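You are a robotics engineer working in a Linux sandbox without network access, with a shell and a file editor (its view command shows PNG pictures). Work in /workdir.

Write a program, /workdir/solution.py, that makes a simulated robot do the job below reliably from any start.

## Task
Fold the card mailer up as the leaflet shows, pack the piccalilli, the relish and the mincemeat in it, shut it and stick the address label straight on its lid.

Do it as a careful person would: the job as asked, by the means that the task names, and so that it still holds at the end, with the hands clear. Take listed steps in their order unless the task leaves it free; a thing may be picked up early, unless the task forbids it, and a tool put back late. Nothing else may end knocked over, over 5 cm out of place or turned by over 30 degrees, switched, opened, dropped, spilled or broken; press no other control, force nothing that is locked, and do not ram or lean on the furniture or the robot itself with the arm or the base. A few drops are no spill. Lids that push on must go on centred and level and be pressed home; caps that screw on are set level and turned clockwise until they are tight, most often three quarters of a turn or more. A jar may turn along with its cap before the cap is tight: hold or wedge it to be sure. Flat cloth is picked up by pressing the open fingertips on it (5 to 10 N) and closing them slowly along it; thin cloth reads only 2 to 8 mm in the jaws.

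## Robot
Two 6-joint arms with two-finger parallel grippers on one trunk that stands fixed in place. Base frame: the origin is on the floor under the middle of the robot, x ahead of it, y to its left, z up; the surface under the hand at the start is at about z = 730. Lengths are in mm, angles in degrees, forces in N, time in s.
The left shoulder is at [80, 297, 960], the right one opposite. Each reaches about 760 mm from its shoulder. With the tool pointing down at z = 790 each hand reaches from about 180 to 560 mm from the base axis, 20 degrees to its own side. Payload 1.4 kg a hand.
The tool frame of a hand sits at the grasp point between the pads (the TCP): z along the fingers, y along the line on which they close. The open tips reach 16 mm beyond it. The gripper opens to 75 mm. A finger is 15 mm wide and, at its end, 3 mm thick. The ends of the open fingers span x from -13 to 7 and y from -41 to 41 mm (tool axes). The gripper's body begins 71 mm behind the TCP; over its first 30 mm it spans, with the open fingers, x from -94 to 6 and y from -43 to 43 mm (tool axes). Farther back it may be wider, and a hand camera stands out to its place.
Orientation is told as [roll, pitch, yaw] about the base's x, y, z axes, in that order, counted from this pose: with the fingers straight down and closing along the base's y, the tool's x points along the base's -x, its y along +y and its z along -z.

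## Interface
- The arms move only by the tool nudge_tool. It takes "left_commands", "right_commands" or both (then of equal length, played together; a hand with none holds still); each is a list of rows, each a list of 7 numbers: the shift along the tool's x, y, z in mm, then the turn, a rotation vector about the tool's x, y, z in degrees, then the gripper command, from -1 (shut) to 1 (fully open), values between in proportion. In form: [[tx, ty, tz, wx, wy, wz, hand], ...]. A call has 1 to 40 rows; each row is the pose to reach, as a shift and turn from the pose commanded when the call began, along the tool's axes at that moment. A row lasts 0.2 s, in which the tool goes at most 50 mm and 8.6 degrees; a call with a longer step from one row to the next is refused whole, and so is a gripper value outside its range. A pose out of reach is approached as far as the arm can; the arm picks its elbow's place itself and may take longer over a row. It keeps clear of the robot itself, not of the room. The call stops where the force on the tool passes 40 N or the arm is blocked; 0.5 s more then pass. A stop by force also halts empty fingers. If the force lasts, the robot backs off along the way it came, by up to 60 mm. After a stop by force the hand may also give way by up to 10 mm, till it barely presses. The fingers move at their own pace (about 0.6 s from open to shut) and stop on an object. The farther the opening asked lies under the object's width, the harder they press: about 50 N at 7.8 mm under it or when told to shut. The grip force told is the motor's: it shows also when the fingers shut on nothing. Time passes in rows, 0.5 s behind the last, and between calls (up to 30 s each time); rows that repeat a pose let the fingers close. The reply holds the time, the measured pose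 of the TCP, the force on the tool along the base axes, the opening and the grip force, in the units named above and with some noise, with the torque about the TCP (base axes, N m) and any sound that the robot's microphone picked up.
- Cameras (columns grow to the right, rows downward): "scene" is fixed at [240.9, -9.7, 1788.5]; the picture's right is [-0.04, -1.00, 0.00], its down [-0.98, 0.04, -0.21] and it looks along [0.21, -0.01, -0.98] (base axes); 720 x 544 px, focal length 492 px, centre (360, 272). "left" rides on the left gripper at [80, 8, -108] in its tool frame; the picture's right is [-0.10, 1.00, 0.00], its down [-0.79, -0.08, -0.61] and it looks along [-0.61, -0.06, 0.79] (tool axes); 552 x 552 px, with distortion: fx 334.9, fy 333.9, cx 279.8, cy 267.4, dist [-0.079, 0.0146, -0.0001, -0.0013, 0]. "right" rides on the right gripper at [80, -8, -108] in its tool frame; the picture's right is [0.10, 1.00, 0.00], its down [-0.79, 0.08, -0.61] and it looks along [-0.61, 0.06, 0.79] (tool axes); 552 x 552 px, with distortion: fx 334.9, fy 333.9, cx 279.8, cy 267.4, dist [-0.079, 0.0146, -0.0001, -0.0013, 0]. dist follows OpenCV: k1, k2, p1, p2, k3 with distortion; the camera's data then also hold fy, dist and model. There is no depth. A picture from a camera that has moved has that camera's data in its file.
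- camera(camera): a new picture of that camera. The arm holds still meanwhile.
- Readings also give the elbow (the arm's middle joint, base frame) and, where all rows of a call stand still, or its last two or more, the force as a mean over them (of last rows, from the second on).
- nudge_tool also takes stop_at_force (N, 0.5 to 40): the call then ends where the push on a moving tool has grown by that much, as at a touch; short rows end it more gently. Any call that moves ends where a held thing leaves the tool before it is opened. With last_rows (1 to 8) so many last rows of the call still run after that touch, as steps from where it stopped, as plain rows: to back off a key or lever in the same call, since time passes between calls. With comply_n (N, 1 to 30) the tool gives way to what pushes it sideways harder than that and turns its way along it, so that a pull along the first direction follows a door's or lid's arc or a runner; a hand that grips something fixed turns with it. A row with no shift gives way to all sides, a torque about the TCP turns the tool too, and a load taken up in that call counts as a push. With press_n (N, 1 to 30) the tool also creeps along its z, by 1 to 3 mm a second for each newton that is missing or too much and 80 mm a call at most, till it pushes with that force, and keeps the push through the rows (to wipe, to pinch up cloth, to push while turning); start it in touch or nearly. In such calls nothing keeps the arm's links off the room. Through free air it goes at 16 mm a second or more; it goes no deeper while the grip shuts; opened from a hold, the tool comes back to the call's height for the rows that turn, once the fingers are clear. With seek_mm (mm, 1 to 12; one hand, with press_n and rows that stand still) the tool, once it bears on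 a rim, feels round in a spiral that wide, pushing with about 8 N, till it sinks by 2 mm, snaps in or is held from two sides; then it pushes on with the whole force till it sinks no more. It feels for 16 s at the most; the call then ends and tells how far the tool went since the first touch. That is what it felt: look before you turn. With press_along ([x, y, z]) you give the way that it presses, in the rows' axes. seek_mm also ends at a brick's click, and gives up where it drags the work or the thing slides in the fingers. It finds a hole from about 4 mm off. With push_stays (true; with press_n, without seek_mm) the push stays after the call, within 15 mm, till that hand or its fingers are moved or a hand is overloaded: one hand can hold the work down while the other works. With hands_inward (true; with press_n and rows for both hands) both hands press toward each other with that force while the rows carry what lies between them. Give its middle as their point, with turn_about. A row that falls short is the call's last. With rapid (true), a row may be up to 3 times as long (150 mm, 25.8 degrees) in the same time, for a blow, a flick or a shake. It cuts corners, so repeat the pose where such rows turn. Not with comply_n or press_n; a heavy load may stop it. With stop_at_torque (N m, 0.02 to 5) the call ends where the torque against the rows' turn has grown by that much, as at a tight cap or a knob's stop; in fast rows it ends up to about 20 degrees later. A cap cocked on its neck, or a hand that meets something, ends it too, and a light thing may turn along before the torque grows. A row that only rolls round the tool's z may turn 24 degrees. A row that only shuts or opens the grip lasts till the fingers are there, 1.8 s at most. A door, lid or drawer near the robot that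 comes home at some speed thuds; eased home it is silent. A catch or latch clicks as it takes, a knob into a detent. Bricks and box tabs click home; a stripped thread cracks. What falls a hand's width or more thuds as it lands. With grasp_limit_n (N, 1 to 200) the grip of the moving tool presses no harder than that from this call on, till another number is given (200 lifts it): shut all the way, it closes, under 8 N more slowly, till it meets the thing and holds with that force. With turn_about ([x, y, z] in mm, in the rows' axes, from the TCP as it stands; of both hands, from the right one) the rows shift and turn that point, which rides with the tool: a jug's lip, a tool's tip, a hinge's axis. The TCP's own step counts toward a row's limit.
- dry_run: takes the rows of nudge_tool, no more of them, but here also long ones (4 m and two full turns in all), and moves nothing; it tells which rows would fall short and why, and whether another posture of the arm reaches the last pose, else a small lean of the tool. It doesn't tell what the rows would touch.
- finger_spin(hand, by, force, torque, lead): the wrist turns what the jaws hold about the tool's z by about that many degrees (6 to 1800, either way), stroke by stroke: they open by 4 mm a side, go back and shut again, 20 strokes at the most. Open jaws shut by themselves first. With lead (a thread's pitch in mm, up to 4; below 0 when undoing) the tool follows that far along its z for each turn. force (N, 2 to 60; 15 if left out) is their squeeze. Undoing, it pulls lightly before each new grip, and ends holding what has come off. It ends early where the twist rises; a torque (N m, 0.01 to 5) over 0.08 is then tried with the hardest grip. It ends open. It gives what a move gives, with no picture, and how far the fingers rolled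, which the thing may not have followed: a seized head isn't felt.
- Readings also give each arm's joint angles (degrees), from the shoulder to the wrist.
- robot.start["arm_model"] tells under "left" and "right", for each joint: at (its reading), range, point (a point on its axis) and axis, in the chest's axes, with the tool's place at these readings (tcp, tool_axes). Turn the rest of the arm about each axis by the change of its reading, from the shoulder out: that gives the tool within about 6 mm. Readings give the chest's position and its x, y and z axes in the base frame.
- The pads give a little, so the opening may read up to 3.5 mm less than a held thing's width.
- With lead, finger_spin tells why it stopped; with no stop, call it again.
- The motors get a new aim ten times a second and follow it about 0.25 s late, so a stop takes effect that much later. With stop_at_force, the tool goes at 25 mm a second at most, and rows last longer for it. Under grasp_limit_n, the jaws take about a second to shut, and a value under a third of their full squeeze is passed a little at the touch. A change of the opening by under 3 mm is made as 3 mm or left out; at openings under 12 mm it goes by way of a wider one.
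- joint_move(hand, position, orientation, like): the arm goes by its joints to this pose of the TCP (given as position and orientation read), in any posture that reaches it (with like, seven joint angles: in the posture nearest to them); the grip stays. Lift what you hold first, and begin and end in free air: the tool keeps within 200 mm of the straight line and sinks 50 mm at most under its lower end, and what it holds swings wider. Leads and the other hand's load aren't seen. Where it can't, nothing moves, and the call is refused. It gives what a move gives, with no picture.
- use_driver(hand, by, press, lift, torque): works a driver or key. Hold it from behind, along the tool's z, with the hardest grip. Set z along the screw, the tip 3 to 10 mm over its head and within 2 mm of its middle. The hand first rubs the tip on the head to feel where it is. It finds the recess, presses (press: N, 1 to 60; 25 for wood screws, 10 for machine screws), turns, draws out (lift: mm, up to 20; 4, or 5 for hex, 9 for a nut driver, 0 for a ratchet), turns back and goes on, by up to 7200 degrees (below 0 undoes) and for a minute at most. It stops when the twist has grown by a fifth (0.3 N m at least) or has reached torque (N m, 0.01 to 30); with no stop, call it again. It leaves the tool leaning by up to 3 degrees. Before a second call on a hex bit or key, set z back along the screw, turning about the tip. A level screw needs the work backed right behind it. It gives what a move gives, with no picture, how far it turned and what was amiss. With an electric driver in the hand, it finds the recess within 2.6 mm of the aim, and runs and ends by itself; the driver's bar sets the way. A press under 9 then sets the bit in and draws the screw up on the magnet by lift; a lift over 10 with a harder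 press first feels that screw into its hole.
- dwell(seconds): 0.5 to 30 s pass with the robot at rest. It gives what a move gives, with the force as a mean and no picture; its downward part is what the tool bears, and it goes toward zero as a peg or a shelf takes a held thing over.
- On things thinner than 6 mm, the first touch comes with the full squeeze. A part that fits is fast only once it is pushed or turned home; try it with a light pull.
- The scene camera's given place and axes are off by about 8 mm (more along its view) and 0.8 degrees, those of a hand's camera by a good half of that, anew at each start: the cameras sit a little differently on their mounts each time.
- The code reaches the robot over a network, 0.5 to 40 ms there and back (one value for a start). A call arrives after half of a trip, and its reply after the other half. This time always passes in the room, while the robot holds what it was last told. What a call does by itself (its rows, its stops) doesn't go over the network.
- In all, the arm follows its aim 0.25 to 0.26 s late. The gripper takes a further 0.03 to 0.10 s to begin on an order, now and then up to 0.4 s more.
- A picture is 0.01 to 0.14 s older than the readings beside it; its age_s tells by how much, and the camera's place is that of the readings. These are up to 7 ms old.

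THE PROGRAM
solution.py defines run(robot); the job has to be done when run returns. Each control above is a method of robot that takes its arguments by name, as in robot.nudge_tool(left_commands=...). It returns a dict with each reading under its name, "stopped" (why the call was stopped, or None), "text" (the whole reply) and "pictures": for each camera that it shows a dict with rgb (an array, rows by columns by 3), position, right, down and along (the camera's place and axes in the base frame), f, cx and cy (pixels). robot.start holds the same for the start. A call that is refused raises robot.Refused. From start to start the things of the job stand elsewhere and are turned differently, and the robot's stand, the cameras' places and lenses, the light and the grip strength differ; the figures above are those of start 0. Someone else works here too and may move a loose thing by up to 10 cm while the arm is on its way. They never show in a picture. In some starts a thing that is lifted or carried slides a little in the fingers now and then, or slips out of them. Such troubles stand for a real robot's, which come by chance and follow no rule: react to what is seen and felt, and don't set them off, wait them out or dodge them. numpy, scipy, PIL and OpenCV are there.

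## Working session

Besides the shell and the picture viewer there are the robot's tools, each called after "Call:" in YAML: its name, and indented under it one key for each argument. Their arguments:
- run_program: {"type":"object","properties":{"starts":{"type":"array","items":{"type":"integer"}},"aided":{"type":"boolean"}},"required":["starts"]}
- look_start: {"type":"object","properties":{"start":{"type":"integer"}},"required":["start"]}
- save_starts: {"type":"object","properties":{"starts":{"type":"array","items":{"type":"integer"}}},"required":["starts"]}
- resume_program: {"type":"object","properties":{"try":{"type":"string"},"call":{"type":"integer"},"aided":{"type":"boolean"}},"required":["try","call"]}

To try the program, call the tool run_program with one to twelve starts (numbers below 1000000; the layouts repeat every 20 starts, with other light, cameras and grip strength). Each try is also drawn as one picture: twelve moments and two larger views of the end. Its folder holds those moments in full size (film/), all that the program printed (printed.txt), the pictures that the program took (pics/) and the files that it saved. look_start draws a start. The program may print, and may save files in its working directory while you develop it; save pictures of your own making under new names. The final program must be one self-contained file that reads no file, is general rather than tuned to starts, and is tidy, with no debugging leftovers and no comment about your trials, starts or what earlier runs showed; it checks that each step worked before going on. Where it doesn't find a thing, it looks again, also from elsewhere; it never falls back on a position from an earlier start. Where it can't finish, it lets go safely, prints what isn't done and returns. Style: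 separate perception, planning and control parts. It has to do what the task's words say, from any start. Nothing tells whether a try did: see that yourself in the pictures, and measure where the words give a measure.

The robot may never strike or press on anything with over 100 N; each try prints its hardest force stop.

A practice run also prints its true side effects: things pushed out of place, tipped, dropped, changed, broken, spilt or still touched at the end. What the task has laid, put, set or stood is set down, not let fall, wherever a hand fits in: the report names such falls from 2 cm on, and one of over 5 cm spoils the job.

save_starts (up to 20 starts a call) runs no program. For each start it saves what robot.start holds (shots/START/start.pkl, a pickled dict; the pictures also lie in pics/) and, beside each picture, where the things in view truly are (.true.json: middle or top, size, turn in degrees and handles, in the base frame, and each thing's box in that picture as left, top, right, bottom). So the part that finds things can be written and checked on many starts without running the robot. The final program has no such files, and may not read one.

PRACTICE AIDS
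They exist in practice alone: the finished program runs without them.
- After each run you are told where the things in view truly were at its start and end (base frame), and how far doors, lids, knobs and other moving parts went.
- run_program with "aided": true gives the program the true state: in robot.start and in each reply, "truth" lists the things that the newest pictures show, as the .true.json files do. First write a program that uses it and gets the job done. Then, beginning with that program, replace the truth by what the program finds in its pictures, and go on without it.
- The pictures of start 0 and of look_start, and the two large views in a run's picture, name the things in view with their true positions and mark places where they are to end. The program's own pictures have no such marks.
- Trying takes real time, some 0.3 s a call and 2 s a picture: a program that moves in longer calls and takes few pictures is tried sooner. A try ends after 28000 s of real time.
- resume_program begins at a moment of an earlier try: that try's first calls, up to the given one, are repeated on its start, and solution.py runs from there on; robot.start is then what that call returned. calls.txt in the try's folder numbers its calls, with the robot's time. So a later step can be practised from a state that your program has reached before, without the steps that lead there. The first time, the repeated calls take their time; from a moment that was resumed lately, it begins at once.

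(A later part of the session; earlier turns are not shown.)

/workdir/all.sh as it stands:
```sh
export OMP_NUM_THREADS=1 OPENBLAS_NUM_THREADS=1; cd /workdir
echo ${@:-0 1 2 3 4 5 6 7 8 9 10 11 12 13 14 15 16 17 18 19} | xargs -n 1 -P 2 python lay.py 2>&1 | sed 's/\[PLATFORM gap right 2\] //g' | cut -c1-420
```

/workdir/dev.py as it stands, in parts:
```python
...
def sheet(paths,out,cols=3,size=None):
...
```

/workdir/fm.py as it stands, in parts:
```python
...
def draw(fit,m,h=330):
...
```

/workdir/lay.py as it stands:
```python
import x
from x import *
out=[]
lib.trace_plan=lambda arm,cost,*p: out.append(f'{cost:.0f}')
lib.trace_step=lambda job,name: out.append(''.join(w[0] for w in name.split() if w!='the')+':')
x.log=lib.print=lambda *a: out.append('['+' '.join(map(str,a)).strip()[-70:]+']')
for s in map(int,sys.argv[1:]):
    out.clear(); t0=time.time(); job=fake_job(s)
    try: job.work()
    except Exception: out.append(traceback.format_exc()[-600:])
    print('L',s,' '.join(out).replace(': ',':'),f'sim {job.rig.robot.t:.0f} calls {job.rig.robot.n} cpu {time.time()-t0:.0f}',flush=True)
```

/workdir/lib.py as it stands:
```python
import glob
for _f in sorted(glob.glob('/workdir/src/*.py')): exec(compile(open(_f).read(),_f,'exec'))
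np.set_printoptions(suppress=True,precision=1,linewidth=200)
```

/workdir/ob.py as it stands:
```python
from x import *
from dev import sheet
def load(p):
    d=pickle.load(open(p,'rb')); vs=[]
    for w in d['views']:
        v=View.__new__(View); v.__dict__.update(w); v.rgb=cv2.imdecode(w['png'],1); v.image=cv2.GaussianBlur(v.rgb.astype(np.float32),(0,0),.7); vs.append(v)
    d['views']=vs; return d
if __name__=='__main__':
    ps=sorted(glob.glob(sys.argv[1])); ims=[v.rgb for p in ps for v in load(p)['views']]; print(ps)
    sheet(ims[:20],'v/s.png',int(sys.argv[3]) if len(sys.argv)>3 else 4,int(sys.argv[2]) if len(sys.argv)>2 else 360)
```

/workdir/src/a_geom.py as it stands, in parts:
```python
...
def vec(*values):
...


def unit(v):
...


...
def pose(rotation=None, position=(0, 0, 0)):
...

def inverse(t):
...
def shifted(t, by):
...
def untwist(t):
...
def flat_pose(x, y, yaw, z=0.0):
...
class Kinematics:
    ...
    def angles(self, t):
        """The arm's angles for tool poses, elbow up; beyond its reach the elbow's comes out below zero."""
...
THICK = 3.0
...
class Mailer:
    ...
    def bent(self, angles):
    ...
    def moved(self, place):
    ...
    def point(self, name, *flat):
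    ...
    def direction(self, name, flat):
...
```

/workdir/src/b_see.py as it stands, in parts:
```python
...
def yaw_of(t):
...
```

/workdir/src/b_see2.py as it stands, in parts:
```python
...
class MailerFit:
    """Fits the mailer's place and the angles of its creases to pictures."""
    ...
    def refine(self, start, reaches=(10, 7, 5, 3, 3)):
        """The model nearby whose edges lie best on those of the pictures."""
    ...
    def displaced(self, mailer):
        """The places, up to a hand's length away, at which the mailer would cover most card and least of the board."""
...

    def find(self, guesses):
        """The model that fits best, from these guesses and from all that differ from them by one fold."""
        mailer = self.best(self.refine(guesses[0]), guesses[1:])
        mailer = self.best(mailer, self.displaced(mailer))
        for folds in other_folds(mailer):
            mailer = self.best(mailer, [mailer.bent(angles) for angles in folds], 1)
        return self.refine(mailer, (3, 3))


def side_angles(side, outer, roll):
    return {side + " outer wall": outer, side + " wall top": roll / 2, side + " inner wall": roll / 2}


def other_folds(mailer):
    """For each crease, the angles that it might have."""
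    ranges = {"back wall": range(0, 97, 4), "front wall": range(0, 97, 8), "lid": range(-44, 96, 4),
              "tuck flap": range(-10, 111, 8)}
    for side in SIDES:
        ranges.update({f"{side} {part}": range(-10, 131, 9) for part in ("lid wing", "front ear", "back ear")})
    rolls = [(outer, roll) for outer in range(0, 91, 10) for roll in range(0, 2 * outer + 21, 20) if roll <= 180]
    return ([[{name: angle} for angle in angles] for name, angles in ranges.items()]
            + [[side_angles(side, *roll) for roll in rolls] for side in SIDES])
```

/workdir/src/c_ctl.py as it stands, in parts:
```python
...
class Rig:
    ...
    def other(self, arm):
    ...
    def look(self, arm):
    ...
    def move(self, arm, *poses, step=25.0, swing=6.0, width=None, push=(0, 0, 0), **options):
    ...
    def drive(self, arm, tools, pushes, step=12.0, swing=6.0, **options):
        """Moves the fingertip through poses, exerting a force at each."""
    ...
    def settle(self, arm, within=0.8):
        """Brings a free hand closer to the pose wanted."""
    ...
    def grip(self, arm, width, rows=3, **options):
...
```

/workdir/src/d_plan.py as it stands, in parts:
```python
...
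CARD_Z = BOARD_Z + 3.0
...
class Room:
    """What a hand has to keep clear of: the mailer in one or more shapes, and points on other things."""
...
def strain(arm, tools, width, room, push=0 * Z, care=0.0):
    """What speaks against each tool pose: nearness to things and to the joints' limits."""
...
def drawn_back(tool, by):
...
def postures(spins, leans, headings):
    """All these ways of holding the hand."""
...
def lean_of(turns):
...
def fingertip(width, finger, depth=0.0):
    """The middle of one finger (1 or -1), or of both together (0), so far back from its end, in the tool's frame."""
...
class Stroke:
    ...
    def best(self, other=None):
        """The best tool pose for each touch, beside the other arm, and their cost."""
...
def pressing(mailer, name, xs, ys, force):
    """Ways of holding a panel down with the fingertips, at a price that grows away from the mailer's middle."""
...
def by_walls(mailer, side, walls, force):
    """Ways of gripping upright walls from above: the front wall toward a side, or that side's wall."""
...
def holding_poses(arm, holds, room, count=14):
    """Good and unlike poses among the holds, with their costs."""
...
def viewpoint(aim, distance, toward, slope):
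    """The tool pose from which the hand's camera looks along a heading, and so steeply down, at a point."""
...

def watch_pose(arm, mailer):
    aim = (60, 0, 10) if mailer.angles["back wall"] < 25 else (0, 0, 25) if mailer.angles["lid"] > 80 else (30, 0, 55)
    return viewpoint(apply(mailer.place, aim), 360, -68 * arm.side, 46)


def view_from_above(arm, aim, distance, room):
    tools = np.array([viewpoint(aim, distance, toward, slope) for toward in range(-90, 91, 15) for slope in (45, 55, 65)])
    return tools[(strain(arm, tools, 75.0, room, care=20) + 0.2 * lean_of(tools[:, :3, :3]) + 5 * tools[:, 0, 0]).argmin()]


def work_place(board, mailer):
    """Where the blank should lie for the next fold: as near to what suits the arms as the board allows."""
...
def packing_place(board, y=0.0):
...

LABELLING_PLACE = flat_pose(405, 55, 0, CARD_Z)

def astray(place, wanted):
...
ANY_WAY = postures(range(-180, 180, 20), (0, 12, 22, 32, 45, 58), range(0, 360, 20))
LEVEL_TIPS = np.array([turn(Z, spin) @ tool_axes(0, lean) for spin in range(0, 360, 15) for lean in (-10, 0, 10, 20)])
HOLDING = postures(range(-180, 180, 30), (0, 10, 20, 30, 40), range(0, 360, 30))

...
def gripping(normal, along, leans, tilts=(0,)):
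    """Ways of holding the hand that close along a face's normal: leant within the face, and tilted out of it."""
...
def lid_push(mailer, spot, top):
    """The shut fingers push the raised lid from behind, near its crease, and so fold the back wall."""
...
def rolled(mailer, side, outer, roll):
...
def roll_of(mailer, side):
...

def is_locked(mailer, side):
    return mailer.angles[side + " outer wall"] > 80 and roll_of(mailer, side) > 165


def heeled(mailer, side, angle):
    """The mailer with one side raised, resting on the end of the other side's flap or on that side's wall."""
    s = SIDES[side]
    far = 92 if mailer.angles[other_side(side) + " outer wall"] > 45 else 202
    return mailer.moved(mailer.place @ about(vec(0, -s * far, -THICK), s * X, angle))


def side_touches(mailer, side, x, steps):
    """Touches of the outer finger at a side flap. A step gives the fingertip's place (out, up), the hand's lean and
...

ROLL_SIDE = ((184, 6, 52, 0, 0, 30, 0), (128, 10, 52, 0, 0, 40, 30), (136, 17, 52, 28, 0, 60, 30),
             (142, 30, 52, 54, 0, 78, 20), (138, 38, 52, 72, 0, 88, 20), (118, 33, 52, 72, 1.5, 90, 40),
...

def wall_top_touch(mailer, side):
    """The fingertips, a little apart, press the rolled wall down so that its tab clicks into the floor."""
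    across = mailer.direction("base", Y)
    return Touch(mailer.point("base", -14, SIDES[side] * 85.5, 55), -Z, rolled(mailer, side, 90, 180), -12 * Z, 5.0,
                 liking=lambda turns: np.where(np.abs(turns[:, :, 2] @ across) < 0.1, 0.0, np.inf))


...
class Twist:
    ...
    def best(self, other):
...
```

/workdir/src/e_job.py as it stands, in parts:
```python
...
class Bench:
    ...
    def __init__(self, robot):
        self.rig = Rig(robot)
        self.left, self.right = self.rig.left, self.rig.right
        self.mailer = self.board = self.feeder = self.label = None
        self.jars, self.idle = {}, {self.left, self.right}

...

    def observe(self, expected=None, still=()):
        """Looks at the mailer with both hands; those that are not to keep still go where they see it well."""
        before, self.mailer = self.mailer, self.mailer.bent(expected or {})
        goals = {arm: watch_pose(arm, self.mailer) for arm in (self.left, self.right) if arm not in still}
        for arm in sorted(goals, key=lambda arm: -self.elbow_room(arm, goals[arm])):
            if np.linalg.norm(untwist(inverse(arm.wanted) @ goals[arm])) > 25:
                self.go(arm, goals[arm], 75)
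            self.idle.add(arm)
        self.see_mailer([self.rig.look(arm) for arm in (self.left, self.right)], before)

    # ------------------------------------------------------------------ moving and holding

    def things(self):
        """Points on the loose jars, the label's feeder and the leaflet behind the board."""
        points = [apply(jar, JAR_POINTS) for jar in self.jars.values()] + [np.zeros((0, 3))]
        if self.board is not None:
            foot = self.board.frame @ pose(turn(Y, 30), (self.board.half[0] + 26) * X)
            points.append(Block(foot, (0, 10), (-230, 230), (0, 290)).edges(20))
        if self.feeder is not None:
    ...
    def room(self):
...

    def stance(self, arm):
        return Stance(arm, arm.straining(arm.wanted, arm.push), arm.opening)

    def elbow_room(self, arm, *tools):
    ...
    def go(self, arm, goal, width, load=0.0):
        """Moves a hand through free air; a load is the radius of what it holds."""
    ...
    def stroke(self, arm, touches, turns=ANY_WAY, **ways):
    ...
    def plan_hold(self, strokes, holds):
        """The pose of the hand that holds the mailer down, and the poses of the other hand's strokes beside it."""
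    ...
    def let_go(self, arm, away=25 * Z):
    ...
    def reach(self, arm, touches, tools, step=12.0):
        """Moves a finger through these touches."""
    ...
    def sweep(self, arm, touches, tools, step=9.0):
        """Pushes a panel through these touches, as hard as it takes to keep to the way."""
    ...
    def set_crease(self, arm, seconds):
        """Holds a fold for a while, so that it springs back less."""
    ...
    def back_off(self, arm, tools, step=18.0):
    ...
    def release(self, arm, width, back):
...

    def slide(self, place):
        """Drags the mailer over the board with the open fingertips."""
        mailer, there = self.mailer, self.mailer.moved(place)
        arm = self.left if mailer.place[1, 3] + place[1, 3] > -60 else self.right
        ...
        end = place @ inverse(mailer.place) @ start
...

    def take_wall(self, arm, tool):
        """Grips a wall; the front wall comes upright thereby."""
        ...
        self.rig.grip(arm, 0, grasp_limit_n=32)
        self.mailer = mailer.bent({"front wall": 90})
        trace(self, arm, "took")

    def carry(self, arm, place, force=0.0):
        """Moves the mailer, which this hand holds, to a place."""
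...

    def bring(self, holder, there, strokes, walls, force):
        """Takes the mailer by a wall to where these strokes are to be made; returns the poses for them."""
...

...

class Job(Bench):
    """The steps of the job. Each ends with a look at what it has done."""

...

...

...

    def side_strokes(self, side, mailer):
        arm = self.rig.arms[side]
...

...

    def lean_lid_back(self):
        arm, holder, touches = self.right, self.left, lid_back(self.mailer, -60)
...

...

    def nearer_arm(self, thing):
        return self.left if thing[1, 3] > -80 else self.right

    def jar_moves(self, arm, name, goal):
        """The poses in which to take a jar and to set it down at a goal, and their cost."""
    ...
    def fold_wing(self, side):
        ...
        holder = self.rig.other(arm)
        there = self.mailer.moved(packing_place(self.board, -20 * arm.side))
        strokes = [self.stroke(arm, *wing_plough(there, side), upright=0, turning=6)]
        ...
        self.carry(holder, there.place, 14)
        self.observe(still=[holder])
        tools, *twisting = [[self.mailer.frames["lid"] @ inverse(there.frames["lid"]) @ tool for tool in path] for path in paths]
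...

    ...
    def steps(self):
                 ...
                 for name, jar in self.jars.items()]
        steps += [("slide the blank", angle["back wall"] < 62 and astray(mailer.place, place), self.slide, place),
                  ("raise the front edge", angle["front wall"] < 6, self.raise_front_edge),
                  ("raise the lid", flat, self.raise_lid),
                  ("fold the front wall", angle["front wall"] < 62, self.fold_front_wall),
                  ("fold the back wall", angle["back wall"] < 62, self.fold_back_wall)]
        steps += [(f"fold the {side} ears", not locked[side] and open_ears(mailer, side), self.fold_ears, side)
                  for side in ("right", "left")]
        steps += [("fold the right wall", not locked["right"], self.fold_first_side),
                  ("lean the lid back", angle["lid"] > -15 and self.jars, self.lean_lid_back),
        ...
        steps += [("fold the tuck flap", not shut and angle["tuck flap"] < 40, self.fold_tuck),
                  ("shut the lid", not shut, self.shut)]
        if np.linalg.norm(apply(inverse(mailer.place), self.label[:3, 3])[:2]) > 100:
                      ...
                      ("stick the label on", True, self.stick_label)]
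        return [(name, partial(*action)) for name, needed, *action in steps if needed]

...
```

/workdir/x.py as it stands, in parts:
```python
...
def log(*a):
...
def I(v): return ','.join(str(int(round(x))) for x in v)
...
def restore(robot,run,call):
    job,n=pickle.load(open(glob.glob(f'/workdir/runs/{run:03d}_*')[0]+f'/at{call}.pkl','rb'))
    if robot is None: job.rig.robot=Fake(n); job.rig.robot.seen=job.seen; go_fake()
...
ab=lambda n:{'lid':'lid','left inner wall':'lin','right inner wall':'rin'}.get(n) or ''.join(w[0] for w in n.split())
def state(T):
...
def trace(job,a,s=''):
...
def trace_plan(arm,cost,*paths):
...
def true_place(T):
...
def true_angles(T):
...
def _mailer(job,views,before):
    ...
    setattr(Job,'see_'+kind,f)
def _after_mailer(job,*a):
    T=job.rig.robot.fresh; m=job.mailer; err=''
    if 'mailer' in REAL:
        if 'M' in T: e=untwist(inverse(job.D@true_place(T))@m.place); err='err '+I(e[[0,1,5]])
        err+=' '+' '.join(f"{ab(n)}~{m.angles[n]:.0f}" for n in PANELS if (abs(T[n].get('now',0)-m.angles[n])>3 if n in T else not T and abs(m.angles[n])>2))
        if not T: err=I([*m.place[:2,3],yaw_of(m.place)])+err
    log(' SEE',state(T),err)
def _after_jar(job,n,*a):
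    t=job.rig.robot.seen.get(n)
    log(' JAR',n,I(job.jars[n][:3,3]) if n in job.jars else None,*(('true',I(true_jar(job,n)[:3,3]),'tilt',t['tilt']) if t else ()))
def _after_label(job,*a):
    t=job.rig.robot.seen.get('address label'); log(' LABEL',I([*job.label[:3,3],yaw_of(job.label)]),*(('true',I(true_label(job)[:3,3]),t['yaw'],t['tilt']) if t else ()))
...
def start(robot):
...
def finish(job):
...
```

```bash
cd /workdir && cat > ed.py <<'EOF'
import re
def sub(f, old, new, count=1):
    p='/workdir/'+(f if f.endswith('.py') else {'a':'src/a_geom.py','b':'src/b_see.py','b2':'src/b_see2.py','b3':'src/b_see3.py','c':'src/c_ctl.py','d':'src/d_plan.py','e':'src/e_job.py'}[f]); s=open(p).read()
    if isinstance(old,tuple):
        i=s.index(old[0]); j=s.index(old[1],i+1) if old[1] else len(s); assert s.count(old[0])==1,old[0]
        s=s[:i]+new+s[j:]
    else:
        assert s.count(old)==count,(s.count(old),old); s=s.replace(old,new)
    open(p,'w').write(s)
EOF
python - <<'EOF'
from ed import sub
sub('e',('    def slide(self, place):','    def take_wall'),'''    def push_blank(self):
        """Pushes the flat blank away by its front edge, with the open fingertips lightly on the board."""
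        mailer = self.mailer
        arm, by = self.nearer_arm(mailer.place), (min(work_place(self.board, mailer)[0, 3], 336) - mailer.place[0, 3]) * X
        arm.tip = vec(-8, 0, 16)
        tools = np.array([mailer.place @ pose(axes, vec(-114, 0, -THICK) - axes @ arm.tip)
                          for axes in postures([0], range(0, 51, 5), [180])])
        tool = tools[(strain(arm, tools, 70.0, self.room()) + 0.1 * lean_of(tools[:, :3, :3])).argmin()]
        trace_plan(arm, strain(arm, tools, 70.0, self.room()).min(), [tool])
        self.go(arm, shifted(tool, vec(8, 0, 18)), 70)
        self.rig.drive(arm, [shifted(tool, 8 * Z), tool, shifted(tool, by + 10 * X)], [0 * Z, -3 * Z, 2 * X - 3 * Z], 6, rest=3)
        trace(self, arm, "pushed")
        self.let_go(arm, vec(-8, 0, 3))
        self.let_go(arm)
        self.mailer = mailer.moved(shifted(mailer.place, by))
        self.observe()

''')
sub('e',('    def bring(self','class Job'),'''    def grips(self, arm, there, walls, force):
        """Ways of holding the mailer by a wall at a new place, priced for taking it where it is."""
        holds = by_walls(there, arm.hand, walls, force)
        here = self.mailer.place @ inverse(there.place) @ holds.tools
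        return holds._replace(prices=holds.prices + strain(arm, here, holds.width, Room([there.moved(self.mailer.place)], self.things())))

    def bring(self, holder, there, strokes, walls, force):
        """Takes the mailer by a wall to where these strokes are to be made; returns the poses for them."""
        hold, paths = self.plan_hold(strokes, self.grips(holder, there, walls, force))
        self.take_wall(holder, self.mailer.place @ inverse(there.place) @ hold)
        self.carry(holder, there.place)
        return paths

    def put_down(self, arm):
        self.rig.move(arm, arm.wanted)
        self.release(arm, 28, 55)

    def draw_blank(self):
        """Draws the blank by its front wall to where it suits the arms."""
        there = self.mailer.bent({"front wall": 90}).moved(work_place(self.board, self.mailer))
        arm = self.nearer_arm(self.mailer.place)
        for hold, cost in holding_poses(arm, self.grips(arm, there, ["front"], 0), Room([there], self.things()), 1):
            trace_plan(arm, cost, [hold])
            self.take_wall(arm, self.mailer.place @ inverse(there.place) @ hold)
            self.carry(arm, there.place)
            self.put_down(arm)
        self.observe()


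''')
sub('e','''    def nearer_arm(self, thing):
        return self.left if thing[1, 3] > -80 else self.right

''','')
sub('e','''    def stance(self, arm):''','''    def nearer_arm(self, thing):
        return self.left if thing[1, 3] > -60 else self.right

    def stance(self, arm):''')
sub('e','''        steps += [("slide the blank", angle["back wall"] < 62 and astray(mailer.place, place), self.slide, place),
''','''        steps += [("push the blank", angle["front wall"] < 6 and mailer.place[0, 3] < 321, self.push_blank),
''')
sub('e','''                  ("fold the back wall",''','''                  ("draw the blank", angle["back wall"] < 62 and astray(mailer.place, place), self.draw_blank),
                  ("fold the back wall",''')
sub('e',('''                  ("shut the lid", not shut, self.shut)]''','''        return [(name, partial'''),'''                  ("shut the lid", not shut, self.shut),
                  ("stick the label on", np.linalg.norm((self.label - mailer.place)[:2, 3]) > 100, self.stick_label)]
''')
sub('e','packing_place(self.board, -20 * arm.side))','packing_place(self.board, -20) if side == "left" else SHUTTING_PLACE)')
sub('d','LABELLING_PLACE = flat_pose(405, 55, 0, CARD_Z)','SHUTTING_PLACE = flat_pose(385, 45, 0, CARD_Z)')
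sub('d',('LEVEL_TIPS =','HOLDING ='),'')
EOF
time sh all.sh 1 4 5 16 7 10 12 3
```

```text
L 1 mpa:1 mra:1 pb:0 rfe:rl:36 ffw:21 db:0 fbw:51 fre:36 fle:40 frw:29 llb:13 flw:26 pp:3 pr:2 pm:2 flw:6 frw:9 ftf:6 sl:25 slo: sim 1031 calls 419 cpu 33
L 4 mpa:0 mra:0 pb:0 rfe:rl:28 ffw:20 db:0 fbw:51 fre:36 fle:37 frw:29 llb:13 flw:22 pp:3 pr:2 pm:2 flw:6 frw:9 ftf:6 sl:25 slo: sim 1008 calls 418 cpu 35
L 5 pb:0 rfe:rl:35 ffw:17 db:0 fbw:51 fre:36 fle:37 frw:33 llb:13 flw:19 pp:5 pr:2 pm:2 flw:6 frw:9 ftf:6 sl:25 slo: sim 968 calls 397 cpu 31
L 16 mra:1 pb:0 rfe:[PLATFORM gap right 3] [PLATFORM gap right 3] rl:35 ffw:22 db:0 fbw:51 fre:35 fle:36 frw:34 [PLATFORM gap right 0] llb:13 flw:20 pp:8 pr:2 pm:2 flw:6 frw:9 ftf:6 sl:25 slo: sim 1000 calls 408 cpu 32
L 7 rfe:rl:33 ffw:16 db:0 fbw:51 fre:36 fle:36 frw:29 llb:13 flw:19 pp:3 pr:2 pm:2 flw:6 frw:9 ftf:6 sl:25 slo: sim 949 calls 391 cpu 31
L 10 mpa:0 mra:2 rfe:rl:37 ffw:18 db:0 fbw:51 fre:35 fle:36 frw:29 llb:13 flw:19 pp:3 pr:2 pm:21 flw:6 frw:9 ftf:6 sl:25 slo: sim 965 calls 409 cpu 31
L 3 mpa:0 rfe:rl:34 ffw:16 fbw:48 fre:37 fle:34 frw:29 llb:13 flw:20 pp:3 pr:2 pm:13 2 pm:2 flw:6 frw:9 ftf:6 sl:25 slo: sim 955 calls 400 cpu 30
L 12 mpa:0 mra:0 rfe:rl:40 ffw:16 db:0 fbw:54 fre:33 fle:37 frw:32 llb:12 flw:24 pp:3 pr:2 pm:198 20 pm:2 flw:6 frw:9 ftf:6 sl:25 slo: sim 983 calls 421 cpu 34
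real	2m13.868s
user	4m21.735s
sys	0m1.273s
```

```bash
cd /workdir && cat > t.py <<'EOF'
from fm import *
ims=[]
for p in ('runs/078_start7/mailer0216.pkl','runs/078_start7/mailer0275.pkl'):
    d=load(p); T=d['fresh']; A=true_angles(T); tp=d['D']@true_place(T)
    print(untwist(inverse(tp)@d['mailer'].place)[[0,1,5]], state(T))
    for vs in ([0],[1],[0,1]):
        m0=d['mailer']; fit=MailerFit([d['views'][i] for i in vs],m0); m=fit.refine(m0,(16,10,7,5,3,3))
        print(vs,untwist(inverse(tp)@m.place)[[0,1,5]].round(1),' '.join(f"{ab(n)}={m.angles[n]:.0f}/{A[n]:.0f}" for n in A if abs(m.angles[n]-A[n])>4))
    ims+=draw(fit,m,552)
sheet(ims,'v/s.png',2,600)
EOF
python t.py; grep -v "^   s " runs/078_start7/log.txt | cut -c1-150 | sed -n '/STEP fold the right wall/,$p' | head -50
```

```text
[-4.15 -4.88 -1.72] M359,14,741 y-88 t1 fw=87 lbe=89 lfe=71 rbe=90 rfe=74 rin=14 row=21 rwt=25
[0] [-7.2 -4.9 -3.9] rwt=2/25 rin=2/14 row=37/21 fw=93/87 bw=84/64
[1] [ 2.4  0.7 -0.4] rwt=-0/25 rin=0/14 row=28/21 bw=84/64
[0, 1] [ 1.5 -4.  -0.2] rwt=3/25 rin=3/14 row=36/21 bw=86/64
[-6.27 -8.82 -1.72] M360,18,740 y-88 t0 fw=90 lbe=89 lfe=72 rbe=90 rfe=86 rin=74 row=52 rwt=33
[0] [-5.2 -5.4 -2.7] bw=87/65
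[1] [ 0.6 -0.4 -0.3] bw=84/65
[0, 1] [-0.  -0.6 -0.4] bw=86/65
STEP fold the right wall #201 t=541 real=674 cpu=26
   plan l 55 |-90/24/-90 |-20/22/120 -20/22/120 |-3/52/83 -0/20/-0 |-40/12/20
  took t=549 l -50,57,20 m 2,-3,1 F 0,0,0 w2 M357,9,741 bw=72 fw=89
  carry t=550 l -50,57,20 m 2,-3,1 F 0,0,0 w2 
  carry t=562 l -52,65,16 m -1,5,-3 F 0,-1,2 w2 M355,18,759 t9 fw=84 low=4
  carry t=572 l -50,61,21 m 1,1,2 F 0,-1,-6 w3 M359,14,741 y-88 t1 fw=87 rfe=74 rin=14 row=21 rwt=25
 SEE M359,14,741 y-88 t1 fw=87 lbe=89 lfe=71 rbe=90 rfe=74 rin=14 row=21 rwt=25 
   roll t=574 r -25,-138,10 m -3,-2,-7 F 0,0,2 w28 M361,15,741 t0 fw=89 rfe=86 row=54 rwt=9
   roll t=575 r -20,-146,26 m 2,-4,-4 F 0,1,0 w54 M360,15,741 rfe=88 row=72 rwt=10
   roll t=576 r -21,-139,37 m 1,-1,-1 F 0,1,0 w72 y-89 rfe=89 rin=4 row=82 rwt=13
   roll t=578 r -26,-116,32 m -4,1,-1 F 0,0,0 w72 rbe=91 rfe=90 rin=8 row=90 rwt=19
   roll t=579 r -26,-103,23 m -4,0,0 F 1,2,-4 w72 M360,15,740 rbe=93 rin=13 rwt=36
   roll t=581 r -25,-98,14 m -3,-2,0 F 0,2,-5 w62 rbe=99 rin=26 rwt=65
   roll t=582 r -23,-92,14 m -1,3,4 F 1,1,-7 w53 rbe=100 rfe=91 rin=56 rwt=58
   roll t=583 r -21,-92,9 m 1,3,2 F 1,0,-5 w40 rbe=88 rfe=89 rin=90 row=88 rwt=52
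   roll t=585 r -22,-90,12 m 0,5,7 F 2,0,-8 w29 rbe=89 rin=108 row=89 rwt=45
  squeeze t=587 r -22,-81,12 m 0,7,6 F 1,0,-4 w17 rbe=90 rfe=90 rin=118 row=90 rwt=49
  rub t=594 r -24,-89,12 m -2,-2,6 F 1,1,-8 w13 M359,9,741 rin=119 rwt=54
  squeeze t=596 r -23,-92,11 m -1,-4,5 F 1,1,-4 w8 M359,9,740 rin=124 row=91 rwt=55
   call 231 nudge_tool stopped in row 15 (right hand): the held thing left the tool; the commanded pose is now the measured one
  rub t=605 r -23,-87,11 m -1,0,5 F 1,0,-8 w9 M359,12,740 rwt=54
  squeeze t=607 r -23,-88,11 m -1,-1,5 F 1,1,-4 w9 
  rub t=614 r -24,-82,11 m -2,5,5 F 1,0,-7 w14 M358,15,741 y-88 fw=90 rin=120 row=90 rwt=52
  squeeze t=616 r -24,-85,10 m -2,2,4 F 1,0,-3 w9 rin=125 row=91 rwt=54
  rub t=624 r -25,-82,11 m -3,5,5 F 1,0,-7 w14 M356,15,741 rin=119 row=90 rwt=53
   call 242 nudge_tool right hand out of reach, approached as far as the arm can: row 1 (row 1: the arm can't take that pose from this posture; short 
   call 244 nudge_tool stopped in row 4 (right hand): the held thing left the tool; the commanded pose is now the measured one
  released t=632 r -43,-85,75 m 2,-5,-1 F -1,1,1 w30 M352,4,752 y-90 t7 fw=91 lfe=72 low=7 rbe=87 rfe=89 rin=75 row=83 rwt=33
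  pressed t=639 r -10,-78,57 m 3,2,1 F 0,0,-12 w6 M354,8,740 t0 fw=90 rbe=96 rfe=87 rin=82 row=57 rwt=35
 SEE M354,9,740 y-90 t0 lfe=72 rbe=90 rfe=86 rin=74 row=52 rwt=33 
STEP fold the right wall #261 t=652 real=934 cpu=28
   plan l 27 |-90/32/-90 |-0/22/120 -0/22/120 |-3/52/83 -0/15/-0 |-40/12/0
  took t=661 l -49,46,20 m 3,-2,1 F 0,0,0 w2 M357,9,741 t1 bw=70 fw=89 rfe=86
  carry t=662 l -49,46,20 m 3,-2,1 F 0,0,0 w2 
  carry t=682 l -47,53,19 m 5,5,0 F 0,-2,-6 w2 M360,18,740 y-88
 SEE M360,18,740 y-88 t0 fw=90 lbe=89 lfe=72 rbe=90 rfe=86 rin=74 row=52 rwt=33 
   roll t=684 r -28,-102,8 m -6,-6,-6 F 0,1,-2 w62 
   call 277 nudge_tool stopped in row 3 (right hand): the held thing left the tool; the commanded pose is now the measured one
   roll t=689 r -26,-100,6 m -4,-5,-4 F 0,1,-3 w52 M360,17,740 fw=89 rbe=105 rfe=87 rin=94 row=61 rwt=22
   roll t=690 r -26,-91,10 m -4,4,3 F 1,0,-6 w50 M360,18,740 rbe=127 rfe=88 rin=120 row=74 rwt=-7
   roll t=691 r -26,-83,12 m -4,12,7 F 3,-1,-8 w50 M360,18,741 t1 fw=90 rbe=149 rfe=89 rin=123 row=83 rwt=-11
  squeeze t=693 r -22,-70,13 m 0,18,7 F 1,-2,-3 w49 M362,17,741 y-87 bw=82 fw=88 rbe=162 rin=124 row=86
  rub t=699 r -22,-75,14 m 0,12,8 F 1,-1,-8 w49 M363,11,742 y-88 bw=81 fw=86 rin=119 row=84 rwt=-5
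  squeeze t=701 r -22,-76,13 m -1,12,7 F 1,-1,-4 w49 
   call 288 nudge_tool right hand out of reach, approached as far as the arm can: row 1 (row 1: the arm can't take that pose from this posture; short 
  rub t=708 r -24,-75,12 m -2,13,6 F 1,-1,-7 w49 M361,12,741 fw=87 rbe=164 rin=118 rwt=-3
  squeeze t=710 r -23,-76,12 m -2,11,6 F 1,-1,-3 w49 M362,12,741
  rub t=716 r -25,-80,11 m -3,7,5 F 1,-1,-6 w49 M360,13,741 fw=88 rbe=155 rfe=88 rin=119 row=78 rwt=3
  squeeze t=718 r -25,-81,10 m -3,7,4 F 1,-1,-2 w49 M360,14,741
  rub t=725 r -26,-79,11 m -4,9,5 F 1,-1,-6 w49 t0 rin=120
```

View /workdir/v/s.png

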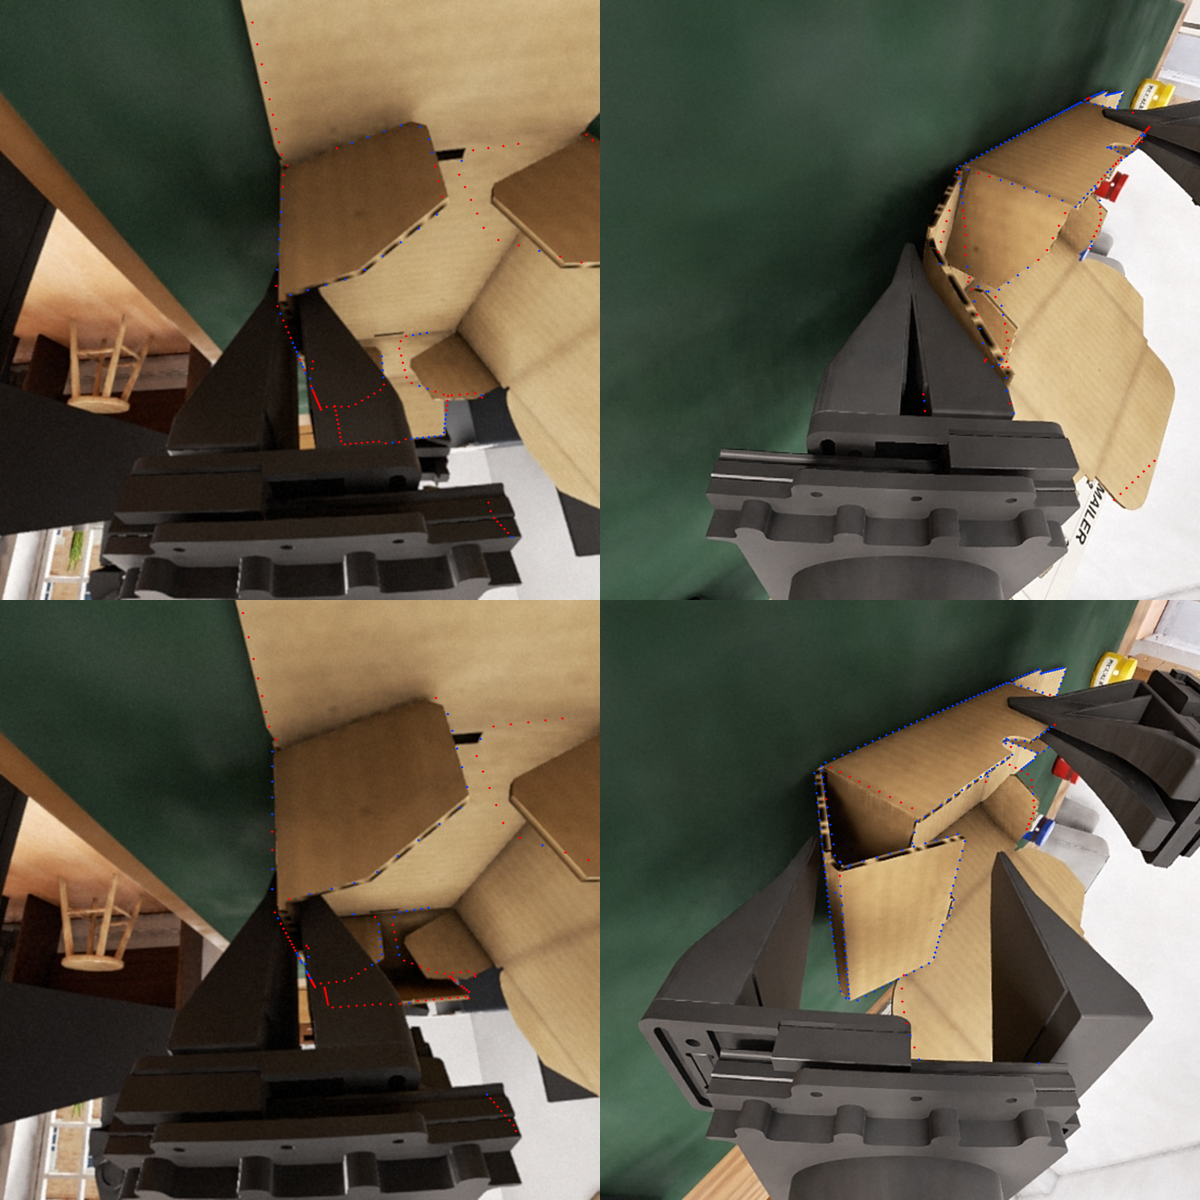

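```bash
cd /workdir && python - <<'EOF'
from ed import sub
sub('e',('    def observe(self','    # ------------------------------------------------------------------ moving and holding'),'''    def watch(self, arms):
        """Pictures of the mailer from these hands."""
        goals = {arm: watch_pose(arm, self.mailer) for arm in arms}
        for arm in sorted(goals, key=lambda arm: -self.elbow_room(arm, goals[arm])):
            if np.linalg.norm(untwist(inverse(arm.wanted) @ goals[arm])) > 25:
                self.go(arm, goals[arm], 75)
            self.idle.add(arm)
        return [self.rig.look(arm) for arm in arms]

    def observe(self, expected=None, arms=None):
        """Sees how the mailer lies, and whether its creases have the angles expected."""
        before, self.mailer = self.mailer, self.mailer.bent(expected or {})
        self.see_mailer(self.watch(arms or (self.left, self.right)), before)

    def see_mailer(self, views, before):
        self.mailer = MailerFit(views, self.mailer).find([self.mailer, before])

''')
sub('e','''        self.mailer = mailer.bent({"front wall": 90})
        trace(self, arm, "took")
''','''        along = unit(np.cross(Z, tool[:3, 1]))
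        self.mailer, self.grip_offset = mailer.bent({"front wall": 90}), along * (arm.miss @ along)
        trace(self, arm, "took")

    def drift(self, holder):
        """How far the mailer has gone from its place with the hand that grips it."""
        return (holder.miss - self.grip_offset) * (1, 1, 0)
''')
sub('e','self.mailer = self.board = self.feeder = self.label = None','self.mailer = self.board = self.feeder = self.label = self.grip_offset = None')
sub('e',('    def side_strokes','    def lean_lid_back'),'''    def right_back_wall(self):
        """Pushes the back wall upright, so that its ears lie low enough for the side walls to go over them."""
        arm, holder, touches = self.right, self.left, lid_push(self.mailer, (135, -55), 98)
        hold, (tools,) = self.plan_hold([self.stroke(arm, touches)], pressing(self.mailer, "base", (-22, -8), (20, 45), 12))
        self.hold(holder, hold, 12)
        self.go(arm, drawn_back(tools[0], 40), 0)
        self.reach(arm, touches[:1], tools[:1])
        self.sweep(arm, touches[1:], tools[1:])
        self.set_crease(arm, 2)
        self.back_off(arm, [tools[0], drawn_back(tools[0], 40)])
        self.let_go(holder)
        self.observe({"back wall": 84})

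    def side_strokes(self, side, mailer):
        arm = self.rig.arms[side]
        turns = gripping(mailer.direction("base", Y), -Z, range(-40, 41, 5), range(-56, 57, 4))
        steps = (RAISE_ROLLED_SIDE if roll_of(mailer, side) > 50 else RAISE_SIDE) + ROLL_SIDE
        return [self.stroke(arm, side_touches(mailer, side, -22, steps), turns, turning=22),
                self.stroke(arm, [wall_top_touch(mailer, side)])]

    def roll_side_wall(self, side, strokes, paths):
        """While the other hand holds the mailer, takes a side flap up, rolls it over the ears and presses it home."""
        arm = self.rig.arms[side]
        rig, holder, mailer, clicks = self.rig, self.rig.other(arm), self.mailer, self.rig.clicks
        (rolling, (top,)), (tools, (press,)) = (stroke.touches for stroke in strokes), paths
        if mailer.angles[side + " outer wall"] < 22:
            self.carry(holder, heeled(mailer, side, 8.5).place)
        self.go(arm, drawn_back(tools[0], 55), rolling[0].width)
        self.reach(arm, rolling[:2], tools[:2])
        self.carry(holder, mailer.place, 4)
        drift = self.drift(holder)
        for touch, tool in zip(rolling[2:-1], tools[2:-1]):
            self.reach(arm, [touch], [shifted(tool, drift)], 8)
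            trace(self, arm, " roll")
        arm.tip = fingertip(0, 0)
        for attempt in range(4):
            if rig.clicks == clicks or not attempt:
                pinch = shifted(tools[-1], self.drift(holder))
                rig.move(arm, pinch, width=0, rest=5, grasp_limit_n=200)
                trace(self, arm, "squeeze")
                rig.grip(arm, rolling[-1].width)
            if rig.clicks == clicks:
                rig.drive(arm, [shifted(pinch, 20 * Z), pinch] * 2, [3 * Z, -4 * Z] * 2, 5, rest=2)
                trace(self, arm, "rub")
        self.release(arm, 30, 65)
        trace(self, arm, "released")
        self.mailer, press = rolled(self.mailer, side, 90, 180), shifted(press, self.drift(holder))
        self.go(arm, shifted(press, 12 * Z), top.width)
        rig.settle(arm)
        self.reach(arm, [top._replace(push=-2 * Z), top], [press] * 2, 6)
        trace(self, arm, "pressed")
        self.let_go(arm)

    def fold_first_side(self):
        mailer = self.mailer.bent({"front wall": 90})
        there = mailer.moved(work_place(self.board, mailer))
        strokes = self.side_strokes("right", there)
        self.roll_side_wall("right", strokes, self.bring(self.left, there, strokes, ["front"], 6))
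        self.put_down(self.left)
        self.observe(side_angles("right", 90, 180))

''')
sub('e','''        steps += [("fold the right wall",''','''        steps += [("right the back wall", angle["back wall"] < 79, self.right_back_wall),
                  ("fold the right wall",''')
sub('e','self.observe(still=[holder])','self.observe(arms=[arm])')
sub('d',('ROLL_SIDE = ','def wall_top_touch'),'''RAISE_SIDE = ((184, 6, 52, 0, 0, 30, 0), (128, 10, 52, 0, 0, 40, 30), (136, 17, 52, 28, 0, 60, 30),
              (142, 30, 52, 54, 0, 78, 20), (138, 38, 52, 72, 0, 88, 20), (118, 33, 52, 72, 1.5, 90, 40),
              (103, 23, 52, 71, 2, 90, 62))
RAISE_ROLLED_SIDE = ((134, 30, 52, 75, 0, 52, 107), (122, 33, 52, 75, 0, 52, 107), (96, 33, 52, 75, 1.5, 90, 107),
                     (96, 23, 52, 73, 2, 90, 107))
ROLL_SIDE = ((96, 14, 40, 62, 2, 90, 92), (95, 10, 27, 53, 2.5, 90, 116), (95, 7, 15, 40, 3, 90, 140),
             (95, 5, 3, 26, 3, 90, 160), (94, 6, 0, 10.2, 3, 90, 180))


''')
sub('d',('def watch_pose','def view_from_above'),'''def watch_pose(arm, mailer):
    x, z = (60, 10) if mailer.angles["back wall"] < 25 else (0, 25) if mailer.angles["lid"] > 80 else (30, 55)
    y = 0 if is_locked(mailer, arm.hand) else 35 * arm.side
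    return viewpoint(mailer.point("base", x, y, z), 360, -68 * arm.side, 46)


''')
sub('b2',('    def find(self, guesses)',None),'''    def find(self, guesses):
        """The model that fits best, from these guesses and from all that differ from them by one fold."""
        mailer = self.best(self.refine(squared(guesses[0])), guesses[1:])
        mailer = self.best(mailer, self.displaced(mailer))
        for side in SIDES:
            mailer = self.best(mailer, [mailer.bent(side_angles(side, *roll)) for roll in SIDE_SHAPES], 1)
        for name, angles in CREASE_RANGES.items():
            if name not in held_square(mailer):
                mailer = self.best(mailer, [mailer.bent({name: angle}) for angle in angles], 1)
        return squared(self.refine(squared(mailer), (3, 3)))


SIDE_SHAPES = [(outer, roll) for outer in range(0, 71, 10) for roll in range(0, 2 * outer + 21, 20)] + [(90, 180)]
CREASE_RANGES = {"back wall": range(0, 97, 4), "front wall": range(0, 97, 8), "lid": range(-44, 96, 4),
                 "tuck flap": range(-10, 111, 8),
                 **{f"{side} {part}": range(-10, 131, 9) for side in SIDES for part in ("lid wing", "front ear", "back ear")}}


def side_angles(side, outer, roll):
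    return {side + " outer wall": outer, side + " wall top": roll / 2, side + " inner wall": roll / 2}


def is_locked(mailer, side):
    """A side wall stays upright only if it is locked."""
    return mailer.angles[side + " outer wall"] > 78


def held_square(mailer):
    parts = ("outer wall", "wall top", "inner wall", "front ear", "back ear")
    names = [f"{side} {part}" for side in SIDES if is_locked(mailer, side) for part in parts]
    return names and names + ["front wall", "back wall"]


def squared(mailer):
    """The mailer with all that its locked side walls hold at right angles, and the lid's slope kept."""
    angles = dict.fromkeys(held_square(mailer), 90.0)
    return mailer.bent({**angles, "lid": mailer.angles["lid"] + mailer.angles["back wall"] - 90} if angles else {})
''')
sub('d',('def is_locked','def heeled'),'')
sub('x.py',('def _after_mailer','def _after_jar'),'''def _after_mailer(job,*a):
    T=job.rig.robot.fresh; m=job.mailer; err=''
    if 'mailer' in REAL:
        A=true_angles(T); bad={n:t for n,t in A.items() if abs(t-m.angles[n])>12 and 'top' not in n and 'inner' not in n}
        err=' '.join(f"{ab(n)}~{m.angles[n]:.0f}" for n in PANELS if (abs(A[n]-m.angles[n])>4 if n in A else abs(m.angles[n]-a[0].angles[n])>4))
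        if 'M' in T:
            e=untwist(inverse(job.D@true_place(T))@m.place)[[0,1,5]]; err='| err '+I(e)+' '+err
            if (np.abs(e).max()>5 or bad) and 'fix' in REAL: err+=' VISIONFAIL'; _mailer(job,None,None)
        else: err=I([*m.place[:2,3],yaw_of(m.place)])+' '+err
    log(' SEE',f'#{job.rig.robot.n}',state(T),err)
''')
EOF
cat > solution.py <<'EOF'
import sys; sys.path.insert(0,'/workdir')
from x import *
def run(robot):
    REAL.update({'mailer','fix'}); HALT.add(('*',3)); finish(start(robot))
EOF
time sh all.sh 1 7
```

```text
L 7 rfe:rl:33 ffw:16 db:0 fbw:51 fre:36 fle:36 frw:27 llb:13 flw:19 pp:3 pr:2 pm:2 flw:6 frw:9 ftf:6 sl:25 slo: sim 933 calls 386 cpu 31
L 1 mpa:1 mra:1 pb:0 rfe:rl:36 ffw:21 db:0 fbw:51 fre:36 fle:40 frw:27 llb:13 flw:26 pp:3 pr:2 pm:2 flw:6 frw:9 ftf:6 sl:25 slo: sim 997 calls 412 cpu 31
real	0m32.213s
user	1m2.904s
sys	0m0.481s
```

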